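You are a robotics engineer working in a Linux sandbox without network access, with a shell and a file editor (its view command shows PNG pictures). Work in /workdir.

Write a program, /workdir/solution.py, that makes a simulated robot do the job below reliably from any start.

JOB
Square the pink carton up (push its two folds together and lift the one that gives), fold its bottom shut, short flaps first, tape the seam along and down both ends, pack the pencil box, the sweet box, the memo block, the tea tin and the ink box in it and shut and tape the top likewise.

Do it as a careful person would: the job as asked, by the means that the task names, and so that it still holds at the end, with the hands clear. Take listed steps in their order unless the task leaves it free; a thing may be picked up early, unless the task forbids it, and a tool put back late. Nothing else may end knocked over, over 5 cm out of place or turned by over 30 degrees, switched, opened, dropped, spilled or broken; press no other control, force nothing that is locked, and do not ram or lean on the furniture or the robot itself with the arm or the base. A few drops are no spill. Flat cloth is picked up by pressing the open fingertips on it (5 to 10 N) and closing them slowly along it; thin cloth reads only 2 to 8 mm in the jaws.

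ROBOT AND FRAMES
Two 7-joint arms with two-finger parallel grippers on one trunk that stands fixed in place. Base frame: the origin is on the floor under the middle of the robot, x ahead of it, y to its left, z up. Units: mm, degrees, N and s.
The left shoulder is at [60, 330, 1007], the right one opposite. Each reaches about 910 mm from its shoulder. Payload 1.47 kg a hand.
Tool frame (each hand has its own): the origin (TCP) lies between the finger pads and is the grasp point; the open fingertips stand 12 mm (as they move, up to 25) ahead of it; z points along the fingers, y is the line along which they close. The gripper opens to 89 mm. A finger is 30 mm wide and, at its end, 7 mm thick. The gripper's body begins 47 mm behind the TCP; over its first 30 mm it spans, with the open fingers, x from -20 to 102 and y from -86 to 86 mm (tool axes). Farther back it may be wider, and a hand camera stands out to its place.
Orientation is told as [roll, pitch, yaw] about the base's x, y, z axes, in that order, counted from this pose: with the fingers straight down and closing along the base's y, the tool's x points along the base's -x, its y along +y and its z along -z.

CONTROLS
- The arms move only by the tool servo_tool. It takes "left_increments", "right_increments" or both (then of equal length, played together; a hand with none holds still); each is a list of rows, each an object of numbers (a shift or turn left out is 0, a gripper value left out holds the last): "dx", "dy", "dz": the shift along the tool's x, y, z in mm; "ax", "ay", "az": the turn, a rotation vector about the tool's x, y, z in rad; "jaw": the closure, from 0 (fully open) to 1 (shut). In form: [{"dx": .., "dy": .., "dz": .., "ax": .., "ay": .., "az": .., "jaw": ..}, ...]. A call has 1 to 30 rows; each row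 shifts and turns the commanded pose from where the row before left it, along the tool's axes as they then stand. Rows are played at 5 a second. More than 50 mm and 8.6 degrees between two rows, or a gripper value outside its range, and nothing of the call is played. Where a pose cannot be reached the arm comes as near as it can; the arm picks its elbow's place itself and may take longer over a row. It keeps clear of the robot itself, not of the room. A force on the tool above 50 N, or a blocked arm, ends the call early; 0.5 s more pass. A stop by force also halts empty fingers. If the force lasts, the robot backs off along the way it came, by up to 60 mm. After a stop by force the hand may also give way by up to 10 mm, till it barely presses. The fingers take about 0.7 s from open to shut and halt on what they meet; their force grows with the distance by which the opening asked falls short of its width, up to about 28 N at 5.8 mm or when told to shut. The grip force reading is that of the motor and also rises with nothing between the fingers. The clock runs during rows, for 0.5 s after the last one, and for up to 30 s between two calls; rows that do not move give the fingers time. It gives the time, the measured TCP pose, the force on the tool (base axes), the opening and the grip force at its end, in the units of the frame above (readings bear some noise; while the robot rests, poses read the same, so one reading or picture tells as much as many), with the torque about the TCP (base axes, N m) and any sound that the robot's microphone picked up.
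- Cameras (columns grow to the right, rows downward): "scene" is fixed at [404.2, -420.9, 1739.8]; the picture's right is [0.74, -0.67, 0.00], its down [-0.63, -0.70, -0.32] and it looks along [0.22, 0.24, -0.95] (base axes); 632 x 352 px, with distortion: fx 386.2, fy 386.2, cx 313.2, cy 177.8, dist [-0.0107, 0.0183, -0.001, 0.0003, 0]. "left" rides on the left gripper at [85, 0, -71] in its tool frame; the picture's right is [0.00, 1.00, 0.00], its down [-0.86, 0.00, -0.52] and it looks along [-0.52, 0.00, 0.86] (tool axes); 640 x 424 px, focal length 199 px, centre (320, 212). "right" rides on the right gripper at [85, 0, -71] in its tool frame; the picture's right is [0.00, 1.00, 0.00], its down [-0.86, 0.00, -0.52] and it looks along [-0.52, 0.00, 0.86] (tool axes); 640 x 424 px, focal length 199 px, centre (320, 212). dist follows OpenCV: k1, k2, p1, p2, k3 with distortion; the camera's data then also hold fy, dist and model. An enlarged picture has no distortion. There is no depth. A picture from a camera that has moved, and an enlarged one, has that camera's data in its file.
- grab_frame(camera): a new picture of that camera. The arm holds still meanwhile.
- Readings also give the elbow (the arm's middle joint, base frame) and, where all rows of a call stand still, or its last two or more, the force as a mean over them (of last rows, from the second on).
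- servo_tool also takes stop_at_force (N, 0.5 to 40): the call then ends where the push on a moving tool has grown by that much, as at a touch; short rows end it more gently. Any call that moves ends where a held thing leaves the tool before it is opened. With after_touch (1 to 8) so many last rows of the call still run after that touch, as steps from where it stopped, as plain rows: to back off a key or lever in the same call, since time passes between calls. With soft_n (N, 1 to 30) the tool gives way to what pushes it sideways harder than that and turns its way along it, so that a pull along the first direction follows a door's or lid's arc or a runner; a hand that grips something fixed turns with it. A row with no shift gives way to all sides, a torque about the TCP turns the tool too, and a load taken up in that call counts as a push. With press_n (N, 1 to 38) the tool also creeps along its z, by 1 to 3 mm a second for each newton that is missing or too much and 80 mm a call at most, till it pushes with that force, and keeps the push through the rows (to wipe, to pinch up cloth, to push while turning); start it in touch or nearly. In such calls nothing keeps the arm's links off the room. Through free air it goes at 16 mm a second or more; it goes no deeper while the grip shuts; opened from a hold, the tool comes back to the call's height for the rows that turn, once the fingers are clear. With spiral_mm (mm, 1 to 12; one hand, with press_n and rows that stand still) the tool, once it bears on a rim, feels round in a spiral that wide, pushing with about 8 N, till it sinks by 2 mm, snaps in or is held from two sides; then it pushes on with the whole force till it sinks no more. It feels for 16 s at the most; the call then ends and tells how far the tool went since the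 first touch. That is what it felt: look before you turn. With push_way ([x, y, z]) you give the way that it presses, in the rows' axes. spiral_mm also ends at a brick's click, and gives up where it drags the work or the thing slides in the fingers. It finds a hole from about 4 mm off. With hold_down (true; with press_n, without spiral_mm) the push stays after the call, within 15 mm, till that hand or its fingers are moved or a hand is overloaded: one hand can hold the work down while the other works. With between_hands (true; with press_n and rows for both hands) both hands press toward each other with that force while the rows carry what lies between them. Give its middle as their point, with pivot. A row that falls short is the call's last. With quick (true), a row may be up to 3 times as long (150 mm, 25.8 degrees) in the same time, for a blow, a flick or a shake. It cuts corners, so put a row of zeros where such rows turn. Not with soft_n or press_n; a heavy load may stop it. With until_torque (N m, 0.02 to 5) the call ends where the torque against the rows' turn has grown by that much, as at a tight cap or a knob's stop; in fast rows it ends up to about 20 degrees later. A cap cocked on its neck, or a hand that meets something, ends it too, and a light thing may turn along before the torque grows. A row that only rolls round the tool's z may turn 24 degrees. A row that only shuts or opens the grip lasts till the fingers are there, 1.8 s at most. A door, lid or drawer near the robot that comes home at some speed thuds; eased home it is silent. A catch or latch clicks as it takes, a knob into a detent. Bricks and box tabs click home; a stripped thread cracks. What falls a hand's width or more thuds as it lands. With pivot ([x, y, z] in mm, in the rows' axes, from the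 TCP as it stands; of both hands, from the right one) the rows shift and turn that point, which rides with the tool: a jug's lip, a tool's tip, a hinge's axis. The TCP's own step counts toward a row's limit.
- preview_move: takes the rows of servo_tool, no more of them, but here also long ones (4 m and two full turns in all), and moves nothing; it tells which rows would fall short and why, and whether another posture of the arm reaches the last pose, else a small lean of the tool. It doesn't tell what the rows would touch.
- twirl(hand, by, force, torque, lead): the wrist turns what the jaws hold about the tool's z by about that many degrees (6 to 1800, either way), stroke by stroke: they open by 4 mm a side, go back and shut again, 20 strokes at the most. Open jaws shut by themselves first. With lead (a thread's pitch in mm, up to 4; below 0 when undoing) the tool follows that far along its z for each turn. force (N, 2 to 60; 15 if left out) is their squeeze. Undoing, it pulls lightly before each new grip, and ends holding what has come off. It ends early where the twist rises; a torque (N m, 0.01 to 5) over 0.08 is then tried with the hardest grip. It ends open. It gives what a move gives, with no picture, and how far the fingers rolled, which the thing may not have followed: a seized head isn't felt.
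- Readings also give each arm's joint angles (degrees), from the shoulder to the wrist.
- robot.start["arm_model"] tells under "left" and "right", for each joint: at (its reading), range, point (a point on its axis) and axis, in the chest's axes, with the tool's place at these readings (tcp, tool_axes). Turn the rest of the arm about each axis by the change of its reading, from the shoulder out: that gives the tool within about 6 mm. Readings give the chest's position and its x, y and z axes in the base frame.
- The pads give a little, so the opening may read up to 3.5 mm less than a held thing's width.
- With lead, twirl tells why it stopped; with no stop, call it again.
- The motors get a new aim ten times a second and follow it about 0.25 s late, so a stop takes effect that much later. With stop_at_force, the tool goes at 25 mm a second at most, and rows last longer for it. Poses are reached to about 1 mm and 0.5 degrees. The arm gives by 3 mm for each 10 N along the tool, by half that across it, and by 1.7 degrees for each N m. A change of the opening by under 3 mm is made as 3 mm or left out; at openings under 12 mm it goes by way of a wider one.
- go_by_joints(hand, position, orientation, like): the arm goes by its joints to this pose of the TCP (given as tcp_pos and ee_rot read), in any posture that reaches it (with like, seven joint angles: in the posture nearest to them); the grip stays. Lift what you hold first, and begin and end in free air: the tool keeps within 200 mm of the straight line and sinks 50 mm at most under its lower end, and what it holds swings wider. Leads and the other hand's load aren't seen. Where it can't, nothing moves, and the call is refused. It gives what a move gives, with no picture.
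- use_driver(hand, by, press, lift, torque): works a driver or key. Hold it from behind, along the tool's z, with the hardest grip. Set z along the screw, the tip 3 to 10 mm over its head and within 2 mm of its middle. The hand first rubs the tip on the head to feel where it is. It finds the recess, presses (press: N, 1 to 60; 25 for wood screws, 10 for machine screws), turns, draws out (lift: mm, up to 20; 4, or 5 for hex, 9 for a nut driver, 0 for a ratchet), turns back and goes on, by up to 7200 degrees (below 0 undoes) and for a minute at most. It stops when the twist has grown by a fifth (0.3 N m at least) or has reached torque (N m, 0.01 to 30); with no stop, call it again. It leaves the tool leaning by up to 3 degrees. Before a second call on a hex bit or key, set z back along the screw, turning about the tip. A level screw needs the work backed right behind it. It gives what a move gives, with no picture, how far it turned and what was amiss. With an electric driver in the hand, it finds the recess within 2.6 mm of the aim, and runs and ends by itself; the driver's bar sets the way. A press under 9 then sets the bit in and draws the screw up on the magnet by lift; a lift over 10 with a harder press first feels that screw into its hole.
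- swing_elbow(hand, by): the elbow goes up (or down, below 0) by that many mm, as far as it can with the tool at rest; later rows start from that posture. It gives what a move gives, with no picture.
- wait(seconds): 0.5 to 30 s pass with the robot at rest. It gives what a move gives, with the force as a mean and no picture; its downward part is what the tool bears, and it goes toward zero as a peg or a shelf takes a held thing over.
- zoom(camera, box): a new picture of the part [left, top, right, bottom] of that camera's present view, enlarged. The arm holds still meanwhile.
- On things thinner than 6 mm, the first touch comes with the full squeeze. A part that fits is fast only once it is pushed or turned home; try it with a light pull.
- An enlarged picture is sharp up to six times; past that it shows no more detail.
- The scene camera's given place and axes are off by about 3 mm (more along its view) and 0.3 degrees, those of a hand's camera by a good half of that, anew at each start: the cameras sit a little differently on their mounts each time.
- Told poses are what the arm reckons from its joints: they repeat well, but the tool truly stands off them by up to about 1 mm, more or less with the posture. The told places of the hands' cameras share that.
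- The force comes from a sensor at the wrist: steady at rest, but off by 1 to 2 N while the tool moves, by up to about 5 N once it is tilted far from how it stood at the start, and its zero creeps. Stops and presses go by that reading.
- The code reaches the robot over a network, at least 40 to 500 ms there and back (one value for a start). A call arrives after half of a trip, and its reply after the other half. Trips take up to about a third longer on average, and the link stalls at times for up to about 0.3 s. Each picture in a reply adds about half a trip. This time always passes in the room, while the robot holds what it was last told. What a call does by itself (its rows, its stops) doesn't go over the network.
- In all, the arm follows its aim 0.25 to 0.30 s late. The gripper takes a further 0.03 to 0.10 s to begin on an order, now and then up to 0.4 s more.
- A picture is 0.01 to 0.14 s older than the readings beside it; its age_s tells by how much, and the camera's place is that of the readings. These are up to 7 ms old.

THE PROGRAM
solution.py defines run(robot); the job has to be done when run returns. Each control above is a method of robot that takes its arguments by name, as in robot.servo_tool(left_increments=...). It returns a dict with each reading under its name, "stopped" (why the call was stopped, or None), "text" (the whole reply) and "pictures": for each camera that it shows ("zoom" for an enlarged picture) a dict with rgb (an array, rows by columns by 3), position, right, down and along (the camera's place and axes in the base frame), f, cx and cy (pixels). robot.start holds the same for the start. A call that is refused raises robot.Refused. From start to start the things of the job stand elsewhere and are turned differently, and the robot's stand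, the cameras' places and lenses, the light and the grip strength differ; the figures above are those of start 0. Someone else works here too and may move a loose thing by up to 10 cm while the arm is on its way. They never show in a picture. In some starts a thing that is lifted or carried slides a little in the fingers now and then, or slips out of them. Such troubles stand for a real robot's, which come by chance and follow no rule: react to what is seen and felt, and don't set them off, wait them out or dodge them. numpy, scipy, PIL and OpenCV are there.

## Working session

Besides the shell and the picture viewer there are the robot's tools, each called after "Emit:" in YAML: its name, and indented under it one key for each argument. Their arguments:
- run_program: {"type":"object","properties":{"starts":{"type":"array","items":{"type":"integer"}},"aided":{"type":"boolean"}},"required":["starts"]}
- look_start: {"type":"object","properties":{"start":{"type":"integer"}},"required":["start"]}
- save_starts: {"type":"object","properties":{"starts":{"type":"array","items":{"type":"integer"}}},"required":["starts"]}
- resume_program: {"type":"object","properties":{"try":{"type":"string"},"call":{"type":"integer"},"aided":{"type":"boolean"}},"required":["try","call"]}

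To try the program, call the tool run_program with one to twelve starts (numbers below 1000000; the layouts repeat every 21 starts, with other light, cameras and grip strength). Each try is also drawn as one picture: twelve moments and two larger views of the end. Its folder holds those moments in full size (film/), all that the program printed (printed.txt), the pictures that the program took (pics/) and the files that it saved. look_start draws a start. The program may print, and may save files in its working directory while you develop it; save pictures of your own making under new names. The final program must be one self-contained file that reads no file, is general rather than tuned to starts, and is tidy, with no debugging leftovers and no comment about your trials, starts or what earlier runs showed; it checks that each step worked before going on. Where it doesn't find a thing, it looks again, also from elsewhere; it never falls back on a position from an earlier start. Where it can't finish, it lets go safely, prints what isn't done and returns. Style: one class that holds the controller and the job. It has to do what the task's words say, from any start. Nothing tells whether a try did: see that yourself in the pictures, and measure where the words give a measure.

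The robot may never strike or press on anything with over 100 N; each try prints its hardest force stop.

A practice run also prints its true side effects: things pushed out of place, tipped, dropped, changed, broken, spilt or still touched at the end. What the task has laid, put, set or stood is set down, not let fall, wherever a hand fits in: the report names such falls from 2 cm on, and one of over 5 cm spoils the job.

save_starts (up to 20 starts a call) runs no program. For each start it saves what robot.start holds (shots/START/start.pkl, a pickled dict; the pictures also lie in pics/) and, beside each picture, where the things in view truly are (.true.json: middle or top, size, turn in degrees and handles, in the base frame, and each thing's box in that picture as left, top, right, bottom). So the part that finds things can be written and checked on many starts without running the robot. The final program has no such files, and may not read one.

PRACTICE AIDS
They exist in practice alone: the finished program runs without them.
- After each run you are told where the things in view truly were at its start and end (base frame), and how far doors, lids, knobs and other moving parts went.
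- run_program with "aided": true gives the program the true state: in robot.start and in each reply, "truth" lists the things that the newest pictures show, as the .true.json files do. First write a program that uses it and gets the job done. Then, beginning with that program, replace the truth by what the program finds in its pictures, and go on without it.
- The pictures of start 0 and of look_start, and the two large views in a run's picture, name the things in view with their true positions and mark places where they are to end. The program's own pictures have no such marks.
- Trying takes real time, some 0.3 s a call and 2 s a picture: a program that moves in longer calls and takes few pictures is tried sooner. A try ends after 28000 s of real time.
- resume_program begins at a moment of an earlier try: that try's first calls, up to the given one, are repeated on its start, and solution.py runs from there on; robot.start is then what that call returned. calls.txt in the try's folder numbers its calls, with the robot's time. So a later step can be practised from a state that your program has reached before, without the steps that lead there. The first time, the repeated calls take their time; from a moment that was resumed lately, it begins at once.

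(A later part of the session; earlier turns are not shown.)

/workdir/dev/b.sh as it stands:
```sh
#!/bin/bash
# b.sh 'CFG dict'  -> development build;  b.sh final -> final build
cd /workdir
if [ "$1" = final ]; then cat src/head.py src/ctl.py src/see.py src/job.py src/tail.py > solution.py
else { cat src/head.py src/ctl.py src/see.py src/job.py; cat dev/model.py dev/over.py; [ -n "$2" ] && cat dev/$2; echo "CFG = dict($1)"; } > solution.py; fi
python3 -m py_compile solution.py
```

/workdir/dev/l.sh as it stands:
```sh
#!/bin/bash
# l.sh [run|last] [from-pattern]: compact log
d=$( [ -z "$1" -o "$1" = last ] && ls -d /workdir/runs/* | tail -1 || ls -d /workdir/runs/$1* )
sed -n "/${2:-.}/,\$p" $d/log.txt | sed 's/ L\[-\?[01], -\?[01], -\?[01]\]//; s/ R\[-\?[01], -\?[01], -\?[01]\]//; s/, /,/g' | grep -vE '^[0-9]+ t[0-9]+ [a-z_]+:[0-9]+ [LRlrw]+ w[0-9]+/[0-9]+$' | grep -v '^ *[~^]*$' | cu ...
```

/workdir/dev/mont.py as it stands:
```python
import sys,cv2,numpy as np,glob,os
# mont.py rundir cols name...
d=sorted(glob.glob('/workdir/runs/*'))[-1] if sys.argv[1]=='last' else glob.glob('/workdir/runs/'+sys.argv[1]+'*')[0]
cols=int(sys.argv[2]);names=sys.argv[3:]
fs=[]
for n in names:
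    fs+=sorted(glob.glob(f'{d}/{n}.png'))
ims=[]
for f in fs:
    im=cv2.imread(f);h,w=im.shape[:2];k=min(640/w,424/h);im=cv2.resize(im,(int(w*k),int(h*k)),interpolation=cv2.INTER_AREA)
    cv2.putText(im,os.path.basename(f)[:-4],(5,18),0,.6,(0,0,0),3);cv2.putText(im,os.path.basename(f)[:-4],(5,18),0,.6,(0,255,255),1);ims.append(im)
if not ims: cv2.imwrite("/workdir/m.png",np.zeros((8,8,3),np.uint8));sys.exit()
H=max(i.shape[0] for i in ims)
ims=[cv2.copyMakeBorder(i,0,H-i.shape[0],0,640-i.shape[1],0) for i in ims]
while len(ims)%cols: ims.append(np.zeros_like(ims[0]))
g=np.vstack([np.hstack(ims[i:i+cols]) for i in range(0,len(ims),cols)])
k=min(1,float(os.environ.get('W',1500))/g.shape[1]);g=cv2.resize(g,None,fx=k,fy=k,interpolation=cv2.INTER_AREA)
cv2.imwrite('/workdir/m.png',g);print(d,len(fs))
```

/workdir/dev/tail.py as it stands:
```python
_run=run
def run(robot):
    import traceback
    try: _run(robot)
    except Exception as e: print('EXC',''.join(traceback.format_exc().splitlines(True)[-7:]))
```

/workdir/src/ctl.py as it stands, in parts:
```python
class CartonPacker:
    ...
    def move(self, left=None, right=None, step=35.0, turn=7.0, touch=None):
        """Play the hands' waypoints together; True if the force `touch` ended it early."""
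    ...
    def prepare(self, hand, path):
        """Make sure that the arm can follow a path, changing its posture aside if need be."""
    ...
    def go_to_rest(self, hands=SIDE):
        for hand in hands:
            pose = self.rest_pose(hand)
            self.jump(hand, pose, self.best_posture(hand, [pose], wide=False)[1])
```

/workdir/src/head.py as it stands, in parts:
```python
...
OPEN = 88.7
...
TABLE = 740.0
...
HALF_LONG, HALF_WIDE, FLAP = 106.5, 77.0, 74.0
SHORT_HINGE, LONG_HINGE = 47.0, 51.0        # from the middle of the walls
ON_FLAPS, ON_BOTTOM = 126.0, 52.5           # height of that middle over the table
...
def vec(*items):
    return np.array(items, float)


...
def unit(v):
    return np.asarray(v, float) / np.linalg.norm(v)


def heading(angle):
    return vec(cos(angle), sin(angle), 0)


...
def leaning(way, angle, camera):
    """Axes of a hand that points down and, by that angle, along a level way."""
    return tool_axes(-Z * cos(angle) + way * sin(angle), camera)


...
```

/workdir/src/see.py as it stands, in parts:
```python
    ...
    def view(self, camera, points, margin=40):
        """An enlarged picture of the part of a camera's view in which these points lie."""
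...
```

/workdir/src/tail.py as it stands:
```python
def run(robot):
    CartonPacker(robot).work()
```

View /workdir/m.png

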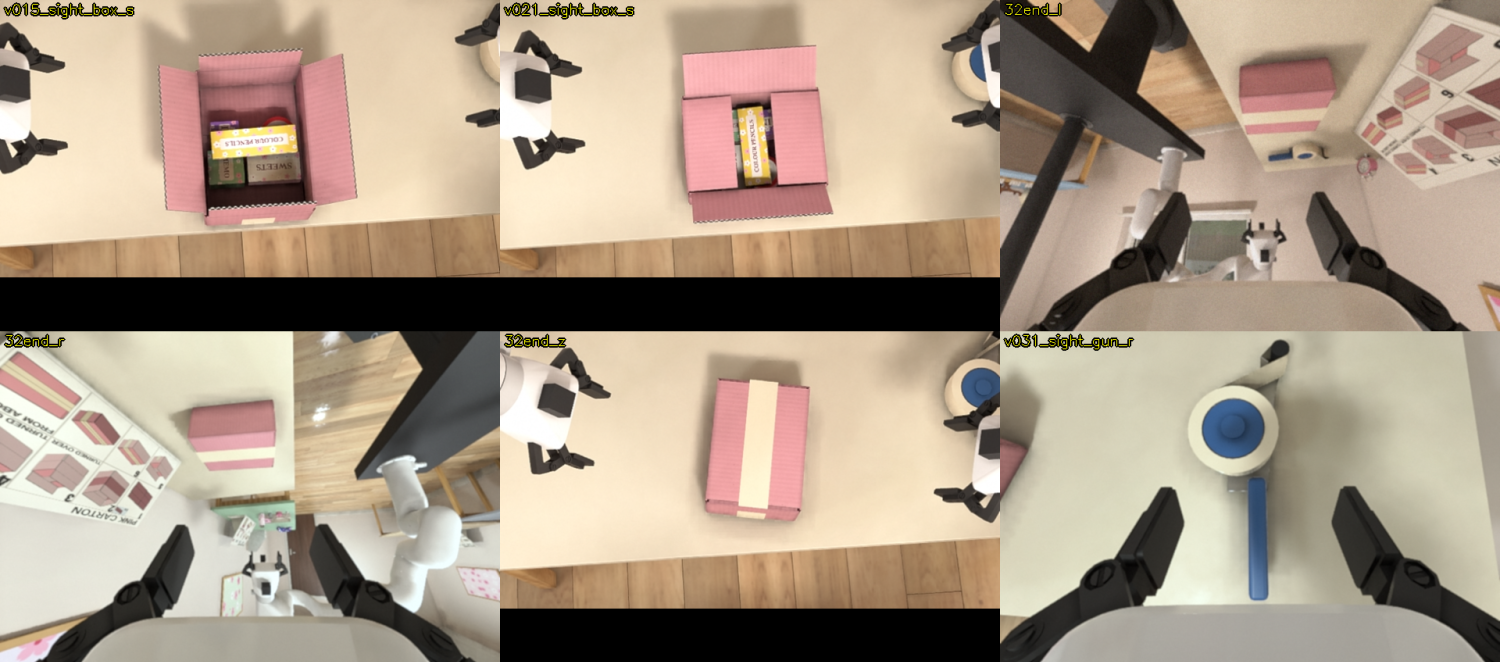

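```bash
cd /workdir; head -3 runs/037_start2/calls.txt; tail -2 runs/037_start2/calls.txt; grep -n "rip\|snap" runs/030_start2/log.txt | cut -c1-200 | head -20; grep -n "^31[0-9]\|^32[0-2]" runs/037_start2/log.txt | cut -c1-100
```

```text
1 2.0 s go_by_joints
2 7.5 s go_by_joints
3 7.8 s zoom
350 935.6 s grab_frame
351 936.1 s zoom
12:   >> heard: rip, rip | stops so far: 2, the hardest at 54 N
14:   >> heard: rip | stops so far: 2, the hardest at 54 N
16:   >> heard: rip, rip | stops so far: 2, the hardest at 54 N
29:   >> heard: rip | stops so far: 2, the hardest at 54 N
33:   >> heard: snap, rip, rip | stops so far: 2, the hardest at 54 N
35:   >> heard: rip, rip | stops so far: 2, the hardest at 54 N
41:   >> heard: snap | stops so far: 2, the hardest at 54 N
133:311 t819 take_gun:1209 R L[-1, 0, 0] R[0, 0, 0] w89/89
134:312 t823 take_gun:1210 r L[-1, 0, 0] R[0, 0, 1] w89/89
136:314 t825 take_gun:1213 R L[-1, 0, 0] R[-1, 0, 0] w89/49
137:315 t828 take_gun:1214 R L[-1, 0, 0] R[-1, 0, 1] w89/49
138:316 t830 take_gun:1215 R L[-1, 0, 0] R[0, 0, 1] w89/22
139:317 t833 take_gun:1218 R L[-1, 0, 0] R[0, 1, -4] w89/22
140:318 t839 tape:1242 R L[-1, 0, 0] R[0, 0, 1] w89/26
141:319 t840 tape:1244 R L[-1, 0, 0] R[-1, 0, -1] w89/22 STOP row 4 (right hand): 
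142:320 t842 tape:1247 R L[-1, 0, 0] R[-1, 0, -4] w89/22
143:321 t847 tape:1263 L L[0, 0, 0] R[-1, 0, -4] w80/22
144:322 t850 tape:1264 L L[-3, 1, 12] R[-1, 0, -4] w64/22
```

```bash
cd /workdir; cat >> src/see.py <<'E'
    def tape_on_ends(self, level):
        """How far the tape runs down the far and the near end without a gap."""
        along = heading(self.yaw)
        left = np.cross(Z, along)
        top = self.centre + (level + LONG_HINGE) * Z
        lengths = []
        for side, offset in ((1, 125 * along - 150 * left), (-1, -170 * along - 130 * left)):
            pose = top + offset + 90 * Z, leaning(-unit(offset), 22, offset)
            self.prepare("right", [pose])
            self.move(right=pose + (OPEN,), step=40)
            edge = top + side * (HALF_LONG + 1.5) * along
            picture = self.view("right", [edge, edge - 100 * Z], 90)
        return lengths

E
cat > dev/x1.py <<'E'
def ends(d):
    d.centre, d.yaw = vec(616,-44,TABLE), -16.; d.go_to_rest(); d.tape_on_ends(ON_FLAPS)
E
dev/b.sh '**{"from":99}, call=163, setup=ends' x1.py
```

```text
(no output)
```

Emit:
resume_program:
  try: "035_start2"
  call: 163
  aided: true

```text
start 2: the program ran to its end; ended at 475 s after 18 calls; force stops 0; side effects: none; picture: runs/038_start2/film.png
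truly, at the start (base frame, mm): pink carton middle [630.0, -36.0, 742.0], turned -84.0 degrees; pencil box middle [842.0, 185.0, 751.0], turned 14.0 degrees; pink carton inside top [586.0, -41.0, 818.0], turned -84.0 degrees; sweet box middle [531.0, 186.0, 753.0], turned 8.0 degrees; memo block middle [824.0, 79.0, 755.0], turned -78.0 degrees; tea tin middle [704.0, 294.0, 759.0], turned -9.0 degrees; ink box middle [801.0, 277.0, 760.0], turned -114.0 degrees; pink carton back bottom flap middle [558.0, -195.0, 751.0], turned to 0.0 degrees (shut 90.0, open 0.0); pink carton front bottom flap middle [542.0, -46.0, 742.0], turned to 0.0 degrees (shut 90.0, open 0.0); pink carton left bottom flap middle [543.0, -16.0, 748.0], turned to 0.0 degrees (shut 90.0, open 0.0); pink carton back wall middle [647.0, -185.0, 751.0], turned to 178.0 degrees (shut 90.0, open 0.0); pink carton left wall middle [627.0, -6.0, 748.0], turned to 2.0 degrees (shut 90.0, open 0.0); pink carton back top flap middle [735.0, -176.0, 751.0], turned to 0.0 degrees (shut 90.0, open 0.0); pink carton left top flap middle [711.0, 3.0, 748.0], turned to 0.0 degrees (shut 90.0, open 0.0); pink carton front top flap middle [719.0, -27.0, 742.0], turned to 0.0 degrees (shut 90.0, open 0.0)
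truly, at the end (base frame, mm): pink carton middle [595.0, -118.0, 866.0], turned -16.0 degrees; pencil box middle [736.0, 372.0, 751.0], turned 0.0 degrees; pink carton inside top [616.0, -44.0, 911.0], turned -16.0 degrees; sweet box middle [610.0, 451.0, 753.0], turned 0.0 degrees; memo block middle [690.0, 449.0, 755.0], turned -90.0 degrees; tea tin middle [758.0, 450.0, 759.0], turned -29.0 degrees; ink box middle [535.0, 451.0, 760.0], turned -90.0 degrees; pink carton back bottom flap middle [626.0, -7.0, 917.0], turned to 90.3 degrees (shut 90.0, open 0.0); pink carton front bottom flap middle [606.0, -82.0, 917.0], turned to 90.3 degrees (shut 90.0, open 0.0); pink carton back wall middle [637.0, 30.0, 866.0], turned to 89.9 degrees (shut 90.0, open 0.0); pink carton left bottom flap middle [550.0, -26.0, 913.0], turned to 90.0 degrees (shut 90.0, open 0.0); pink carton right bottom flap middle [682.0, -63.0, 913.0], turned to 90.0 degrees (shut 90.0, open 0.0); pink carton left wall middle [513.0, -15.0, 866.0], turned to 90.1 degrees (shut 90.0, open 0.0); pink carton right wall middle [719.0, -73.0, 866.0], turned to 90.1 degrees (shut 90.0, open 0.0); pink carton back top flap middle [636.0, 29.0, 778.0], turned to 1.1 degrees (shut 90.0, open 0.0); pink carton front top flap middle [595.0, -118.0, 778.0], turned to -0.1 degrees (shut 90.0, open 0.0)
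truly, parts that move: pink carton back bottom flap turns from 90 (shut) to 0 (open) degrees: 0 at the start, 0 to 90.3 on the way, 90.3 at the end; pink carton front bottom flap turns from 90 (shut) to 0 (open) degrees: 0 at the start, 0 to 90.3 on the way, 90.3 at the end; pink carton left bottom flap turns from 90 (shut) to 0 (open) degrees: 0 at the start, 0 to 90 on the way, 90 at the end; pink carton back wall turns from 90 (shut) to 0 (open) degrees: 178 at the start, 89.9 to 178 on the way, 89.9 at the end; pink carton left wall turns from 90 (shut) to 0 (open) degrees: 2 at the start, 2 to 90.1 on the way, 90.1 at the end; pink carton back top flap turns from 90 (shut) to 0 (open) degrees: 0 at the start, 0 to 1.1 on the way, 1.1 at the end; pink carton left top flap turns from 90 (shut) to 0 (open) degrees: 0 at the start, 0 to 0 on the way, 0 at the end; pink carton front top flap turns from 90 (shut) to 0 (open) degrees: 0 at the start, -0.1 to 0 on the way, -0.1 at the end
DONE
```

```bash
cd /workdir; dev/l.sh; python3 dev/mont.py last 2 'v00*'
```

```text
  > 03end front[595,-118,866] yaw-16 tilt90 in[616,-44,911] tube90 B[l90 r90 f90 b90] T[l0 r-0 f-0 b1] 
== DONE
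/workdir/runs/038_start2 2
```

View /workdir/m.png

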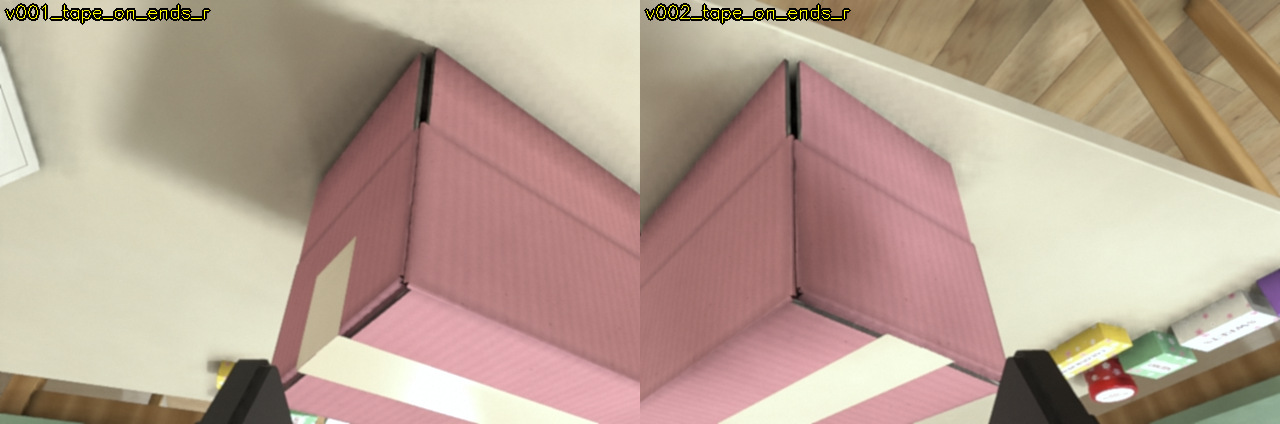

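```bash
cd /workdir && wc -l src/*.py dev/*.py
```

```text
   220 src/ctl.py
   176 src/head.py
   589 src/job.py
   379 src/see.py
     2 src/tail.py
    34 dev/col.py
    27 dev/e1.py
    26 dev/e10.py
    18 dev/e11.py
    17 dev/e2.py
    23 dev/e3.py
    19 dev/e4.py
    22 dev/e5.py
    24 dev/e6.py
    22 dev/e7.py
    31 dev/e8.py
    28 dev/e9.py
    41 dev/f0.py
    60 dev/f1.py
    12 dev/g0.py
    30 dev/g1.py
    39 dev/g2.py
    24 dev/g3.py
    27 dev/g4.py
     8 dev/g5.py
    24 dev/iktape.py
    29 dev/lay.py
   160 dev/lib.py
     1 dev/model.py
    18 dev/mont.py
    19 dev/off.py
   136 dev/over.py
    12 dev/rect.py
     5 dev/s1.py
    25 dev/seeds.py
    19 dev/tab.py
     5 dev/tail.py
    38 dev/vb.py
     2 dev/x1.py
  2391 total
```

```bash
cd /workdir && cat src/head.py src/ctl.py
```

```text
"""Square up the pink carton, tape its bottom, pack five goods and tape its top.

Lengths are in mm and angles in degrees.  A pose is (TCP position, tool axes as
columns); a waypoint is a pose, with the wanted opening as an optional third item.
"""
import re
from itertools import combinations, compress

import cv2
import numpy as np
from scipy.ndimage import map_coordinates
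from scipy.optimize import least_squares
from scipy.spatial.transform import Rotation

X, Y, Z = np.eye(3)
SIDE = {"left": 1, "right": -1}
LEVEL_TOOL = np.diag([-1.0, 1.0, -1.0])     # tool axes at roll = pitch = yaw = 0
OPEN = 88.7
HAND_CAMERA = np.array([85.0, 0.0, -71.0])
TABLE = 740.0

# The carton, between the middles of its boards.
HALF_LONG, HALF_WIDE, FLAP = 106.5, 77.0, 74.0
SHORT_HINGE, LONG_HINGE = 47.0, 51.0        # from the middle of the walls
ON_FLAPS, ON_BOTTOM = 126.0, 52.5           # height of that middle over the table
LEFT_FOLD, RIGHT_FOLD = -105.0, 251.7       # lying flat, from the middle of the front wall

# Where the work is done: both arms reach all round the carton there.
FLAT_SPOT = np.array([630.0, -36.0, TABLE])
BOX_SPOT = np.array([608.0, -48.0, TABLE])
PACKING_SPOT = np.array([598.0, -30.0, TABLE])
SEAM_YAW = -15.0
SPLAY = 48.0

# In packing order: size, place in the carton (along, across) and the hand's place across it.
# The tall goods stay clear of the arc that the short flaps sweep.
GOODS = {
    "sweet box": ((78, 42, 26), (-31, -31), -37),
    "memo block": ((52, 52, 30), (-27, 41), 39),
    "tea tin": ((54, 54, 38), (20, -38), -38),
    "ink box": ((42, 42, 40), (23, 38), 38),
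    "pencil box": ((125, 40, 22), (7, 0), -15),
}

# Where along the table's left edge the goods wait.
PARKING = {"ink box": 535, "sweet box": 610, "memo block": 690, "tea tin": 757, "pencil box": 861}

# Colours in the plane of log(red / green) and log(blue / green), seen from the table's
# colour: direction, its tolerance, and the least and the greatest distance.
COLOURS = {
    "carton": (27, 13, 0.16, 1.2), "tape gun": (137, 20, 0.4, 3), "ink box": (62, 18, 0.28, 2),
    "memo block": (198, 28, 0.12, 1), "pencil box": (-83, 16, 0.22, 3),
    "tea tin": (6, 12, 0.27, 3), "sweet box": (85, 50, 0.06, 0.25),
}

# The tape gun lying on its side: x along the handle to the head, z up, from the handle's middle.
GUN_HEIGHT = 29.0
GUN_GRIP = np.array([40.0, 0.0, 4.0])
GUN_SLANT = 42.0
ROLLER = np.array([234.0, -35.0, 0.0])
ROLLER_RADIUS = 12.0


def vec(*items):
    return np.array(items, float)


def sin(angle):
    return np.sin(np.radians(angle))


def cos(angle):
    return np.cos(np.radians(angle))


def unit(v):
    return np.asarray(v, float) / np.linalg.norm(v)


def heading(angle):
    return vec(cos(angle), sin(angle), 0)


def bearing(v):
    return np.degrees(np.arctan2(v[1], v[0]))


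def wrap(angle, period=360):
    return (angle + period / 2) % period - period / 2


def turned(axis, angle):
    return Rotation.from_rotvec(unit(axis) * np.radians(angle)).as_matrix()


def tool_axes(z, x):
    """Axes with the fingers along z and the camera's side as near to x as can be."""
    z = unit(z)
    x = unit(x - z * (x @ z))
    return np.column_stack([x, np.cross(z, x), z])


def leaning(way, angle, camera):
    """Axes of a hand that points down and, by that angle, along a level way."""
    return tool_axes(-Z * cos(angle) + way * sin(angle), camera)


def tip_at(point, axes, edge=0.0, opening=30.0):
    """The pose that puts the fingertips, or their edge at tool x = edge, at a point."""
    swing = (opening / 2 - 8.2) / 55
    ahead = 25.5 - 55 * (1 - np.sqrt(1 - swing ** 2))
    return point - axes @ vec(edge, 0, ahead), axes


def raised(pose, by):
    return pose[0] + by * Z, pose[1]


def between(start, end, share):
    twist = Rotation.from_matrix(start[1].T @ end[1]).as_rotvec()
    axes = start[1] @ Rotation.from_rotvec(twist * share).as_matrix()
    return start[0] + (end[0] - start[0]) * share, axes


def steps(start, end, step, turn):
    """How many equal steps lead from one pose to another."""
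    angle = np.degrees(Rotation.from_matrix(start[1].T @ end[1]).magnitude())
    return max(1, int(np.ceil(max(np.linalg.norm(end[0] - start[0]) / step, angle / turn))))


def project(picture, points):
    """The pixels of points, counted so that a pixel's middle is a whole number."""
    seen = (points - picture["position"]) @ np.column_stack(
        [picture["right"], picture["down"], picture["along"]])
    flat = seen[..., :2] / np.maximum(seen[..., 2:], 10)
    return picture["f"] * flat + vec(picture["cx"], picture["cy"]) - 0.5


def rays(picture, pixels):
    flat = (pixels + 0.5 - vec(picture["cx"], picture["cy"])) / picture["f"]
    ways = flat @ np.array([picture["right"], picture["down"]]) + picture["along"]
    return ways / np.linalg.norm(ways, axis=-1, keepdims=True)


def on_plane(picture, pixels, height):
    """The points at a height that these pixels show."""
    ways = rays(picture, pixels)
    return picture["position"] + ways * ((height - picture["position"][2])
                                         / np.minimum(ways[..., 2:], -1e-3))


def prism(ring, rise):
    """The four-cornered side panels of a prism over a ring of points."""
    ahead = np.roll(ring, 1, axis=0)
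    return np.stack([ring, ahead, ahead + rise, ring + rise], axis=1)


def oblong(length, width):
    return np.array([[1, 1, 0], [-1, 1, 0], [-1, -1, 0], [1, -1, 0]]) * vec(length, width, 0) / 2


def circle(radius):
    return radius * np.array([heading(angle) for angle in range(0, 360, 20)])


def solid(ring, height):
    """The panels of an upright solid, with a fan of them for its top."""
    top = ring + height * Z
    fan = np.stack([top, np.roll(top, 1, axis=0)] + 2 * [top * 0 + top.mean(axis=0)], axis=1)
    return np.concatenate([prism(ring, height * Z), fan])


def placed(panels, x, y, yaw):
    return panels @ turned(Z, yaw).T + vec(x, y, TABLE)


class CartonPacker:
    """The controller of both arms, the cameras' evaluation and the job itself."""

    def __init__(self, robot):
        self.robot = robot
        self.state = robot.start
        self.model = robot.start["arm_model"]
        self.aim = {hand: self.pose(hand) for hand in SIDE}
        self.load = {hand: None for hand in SIDE}
        self.start_pose = dict(self.aim)
        self.mount = {camera: np.zeros(6) for camera in ("scene", *SIDE)}
        self.table_edge = np.inf
        self.goods = {}
        self.size = {name: GOODS[name][0] for name in GOODS}
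        self.depth = 24.0
        self.packed = []
        self.gun_home = None
        self.centre, self.yaw = BOX_SPOT, -90.0

    # ---------------------------------------------------------------- readings

    def pose(self, hand):
        angles = Rotation.from_euler("xyz", self.state[hand + "_ee_rot"], degrees=True)
        return vec(*self.state[hand + "_tcp_pos"]), angles.as_matrix() @ LEVEL_TOOL

    def force(self, hand):
        return vec(*self.state[hand + "_wrist_force"])

    def opening(self, hand):
        return self.state[hand + "_grip_width"]

    def shoulder(self, hand):
        return vec(60, 330 * SIDE[hand], TABLE)

    @staticmethod
    def require(condition, trouble):
        if not condition:
            raise RuntimeError(trouble)

    # -------------------------------------------------------------- kinematics

    def forward(self, hand, joints):
        """The tool's pose and each joint's point and axis at these joint angles."""
        model = self.model[hand]
        axes = np.array(model["axis"], float)
        axes /= np.linalg.norm(axes, axis=1, keepdims=True)
        turns = Rotation.from_rotvec(axes * np.radians(joints - model["at"])[:, None]).as_matrix()
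        frame, shift = np.eye(3), vec(*self.state["chest position"])
        points, ways = [], []
        for point, axis, turn in zip(np.array(model["point"], float), axes, turns):
            points.append(frame @ point + shift)
            ways.append(frame @ axis)
            shift = shift + frame @ (point - turn @ point)
            frame = frame @ turn
        tool = frame @ model["tcp"] + shift, frame @ np.array(model["tool_axes"]).T
        return tool, np.array(points), np.array(ways)

    def inverse(self, hand, pose, joints, rounds=25):
        """Joint angles near the given ones for a pose, and by how much they miss it."""
        low, high = (np.array(self.model[hand]["range"], float) + [4, -4]).T
        for _ in range(rounds):
            (position, axes), points, ways = self.forward(hand, joints)
            twist = Rotation.from_matrix(pose[1] @ axes.T).as_rotvec()
            error = np.r_[pose[0] - position, 200 * twist]
            miss = np.linalg.norm(error)
            if miss < 0.5:
                break
            error *= min(1, 100 / miss)
            jacobian = np.vstack([np.cross(ways, position - points).T, 200 * ways.T])
            for _ in range(2):
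                gain = np.linalg.solve(jacobian @ jacobian.T + 100 * np.eye(6), error)
                moved = joints + np.degrees(jacobian.T @ gain)
                stuck = (moved < low) | (moved > high)
                if not stuck.any():
                    break
                jacobian[:, stuck] = 0
            joints = np.clip(moved, low, high)
        return joints, miss

    def ease(self, hand, joints, path):
        """How well the arm follows a path from a posture: 65 at best, -100 or less if it cannot."""
        low, high = np.array(self.model[hand]["range"], float).T
        track = [joints]
        for start, end in zip(path, path[1:]):
            count = steps(start, end, 60, 15)
            for k in range(1, count + 1):
                joints, miss = self.inverse(hand, between(start, end, k / count), joints)
                if miss > 1.5:
                    return -100 - miss
                track.append(joints)
        track = np.array(track)
        room = np.minimum(track - low, high - track).min()
        wrist = max(0, track[:, 5].min(), -track[:, 5].max())
        stretch = max(0, 42 - track[:, 3].min())
        return (min(room, 35) + min(wrist, 30) - 2 * stretch - 0.1 * np.abs(track[:, 2]).max()
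                - 0.2 * max(0, -track[:, 1].min() - 30))

    def best_posture(self, hand, path, wide=True):
        """(ease, joint angles at the start) of the posture that suits a path best."""
        uppers = [(10, 10, 0, 100)] + wide * [(-35, 35, 45, 110), (-60, 60, 80, 120)]
        wrists = [(0, 60)] + wide * [(80, 60), (-80, 60), (0, -40)]
        best, tried = (-np.inf, None), []
        for upper in uppers:
            for wrist in wrists:
                for roll in (-110, 0, 110):
                    joints, miss = self.inverse(hand, path[0], vec(*upper, *wrist, roll), 40)
                    if miss > 1 or any(np.abs(joints - old).max() < 20 for old in tried):
                        continue
                    tried.append(joints)
                    ease = self.ease(hand, joints, path)
                    if ease > best[0]:
                        best = ease, joints
        return best

    # ------------------------------------------------------------------ motion

    def move(self, left=None, right=None, step=35.0, turn=7.0, touch=None):
        """Play the hands' waypoints together; True if the force `touch` ended it early."""
        ways = {hand: way if isinstance(way, list) else [way]
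                for hand, way in (("left", left), ("right", right)) if way is not None}
        rows = {hand: [] for hand in ways}
        last = {hand: self.aim[hand] for hand in ways}
        for index in range(max(map(len, ways.values()))):
            goals = {hand: way[min(index, len(way) - 1)] for hand, way in ways.items()}
            count = max(steps(last[hand], goal, step, turn) for hand, goal in goals.items())
            for hand, goal in goals.items():
                rows[hand] += [between(last[hand], goal, k / count) + tuple(goal[2:])
                               for k in range(1, count + 1)]
                last[hand] = goal[:2]
        while any(rows.values()):
            wanted = dict(self.aim)
            stop = self.play({hand: rows[hand][:30] for hand in rows}, touch)
            if not stop:
                rows = {hand: rows[hand][30:] for hand in rows}
            elif "held thing" not in stop:
                self.require(touch, "the hand met something on its way")
                return True
            else:
                # Empty fingers that spring back from a push also raise this stop.
                self.require(not any(self.lost(hand) for hand in SIDE), "a held thing slipped out")
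                found = re.search(r"row (\d+)", stop)
                done = int(found.group(1)) - 1 if found else 0
                rest = {hand: rows[hand][done:] if hand in rows else [wanted[hand]]
                        for hand in SIDE}
                return self.move(step=min(1.5 * step, 45), turn=8.0, touch=touch, **rest)
        return False

    def play(self, poses, touch):
        """One servo call through these poses; returns why it was stopped, if it was."""
        arguments = {"stop_at_force": touch} if touch else {}
        for hand, way in poses.items():
            position, axes = self.aim[hand]
            rows = []
            for goal in way:
                shift = axes.T @ (goal[0] - position)
                twist = Rotation.from_matrix(axes.T @ goal[1]).as_rotvec()
                row = dict(zip(("dx", "dy", "dz", "ax", "ay", "az"), map(float, [*shift, *twist])))
                if len(goal) > 2:
                    row["jaw"] = float(np.clip(1 - goal[2] / OPEN, 0, 1))
                rows.append(row)
                position, axes = goal[:2]
            arguments[hand + "_increments"] = rows
            self.aim[hand] = position, axes
        self.state = self.robot.servo_tool(**arguments)
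        stop = self.state["stopped"]
        for hand in SIDE:
            if stop or f"{hand} hand out of reach" in self.state["text"]:
                short = np.linalg.norm(self.aim[hand][0] - self.pose(hand)[0])
                self.aim[hand] = self.pose(hand)
                self.require(stop or short < 25, f"the {hand} hand cannot reach its aim")
        return stop

    def settle(self, hand):
        """In free air the hand is where it is aimed: drop what stops have added up."""
        self.aim[hand] = self.pose(hand)

    def jaws(self, hand, opening):
        row = {"jaw": float(np.clip(1 - opening / OPEN, 0, 1))}
        self.state = self.robot.servo_tool(**{hand + "_increments": [row]})
        return self.opening(hand)

    def lost(self, hand):
        return self.load[hand] is not None and self.opening(hand) < 12

    def wait(self, seconds):
        self.state = self.robot.wait(seconds=seconds)

    def jump(self, hand, pose, joints):
        angles = Rotation.from_matrix(pose[1] @ LEVEL_TOOL).as_euler("xyz", degrees=True)
        self.state = self.robot.go_by_joints(hand=hand, position=pose[0].tolist(),
                                             orientation=angles.tolist(), like=joints.tolist())
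        self.settle(hand)

    def rest_pose(self, hand, axes=None):
        if axes is None:
            axes = tool_axes(-Z, SIDE[hand] * Y)
        return vec(400, 420 * SIDE[hand], TABLE + 350), axes

    def prepare(self, hand, path):
        """Make sure that the arm can follow a path, changing its posture aside if need be."""
        joints = vec(*self.state[hand + "_joint angles"])
        direct = self.ease(hand, joints, [self.aim[hand]] + path)
        if direct > 50:
            return
        aside = self.rest_pose(hand, path[0][1])
        ease, joints = self.best_posture(hand, [aside] + path)
        self.require(max(ease, direct) > -100, f"the {hand} arm cannot follow the way")
        if ease > direct + 8:
            position, axes = self.aim[hand]
            out = position - vec(*self.shoulder(hand)[:2], position[2])
            high = (position - unit(out) * max(0, np.linalg.norm(out) - 620)
                    + Z * max(0, TABLE + 250 - position[2]))
            self.move(**{hand: [(high, axes), (aside[0], axes)]}, step=45)
            self.jump(hand, aside, joints)

    def go_to_rest(self, hands=SIDE):
        for hand in hands:
            pose = self.rest_pose(hand)
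            self.jump(hand, pose, self.best_posture(hand, [pose], wide=False)[1])
```

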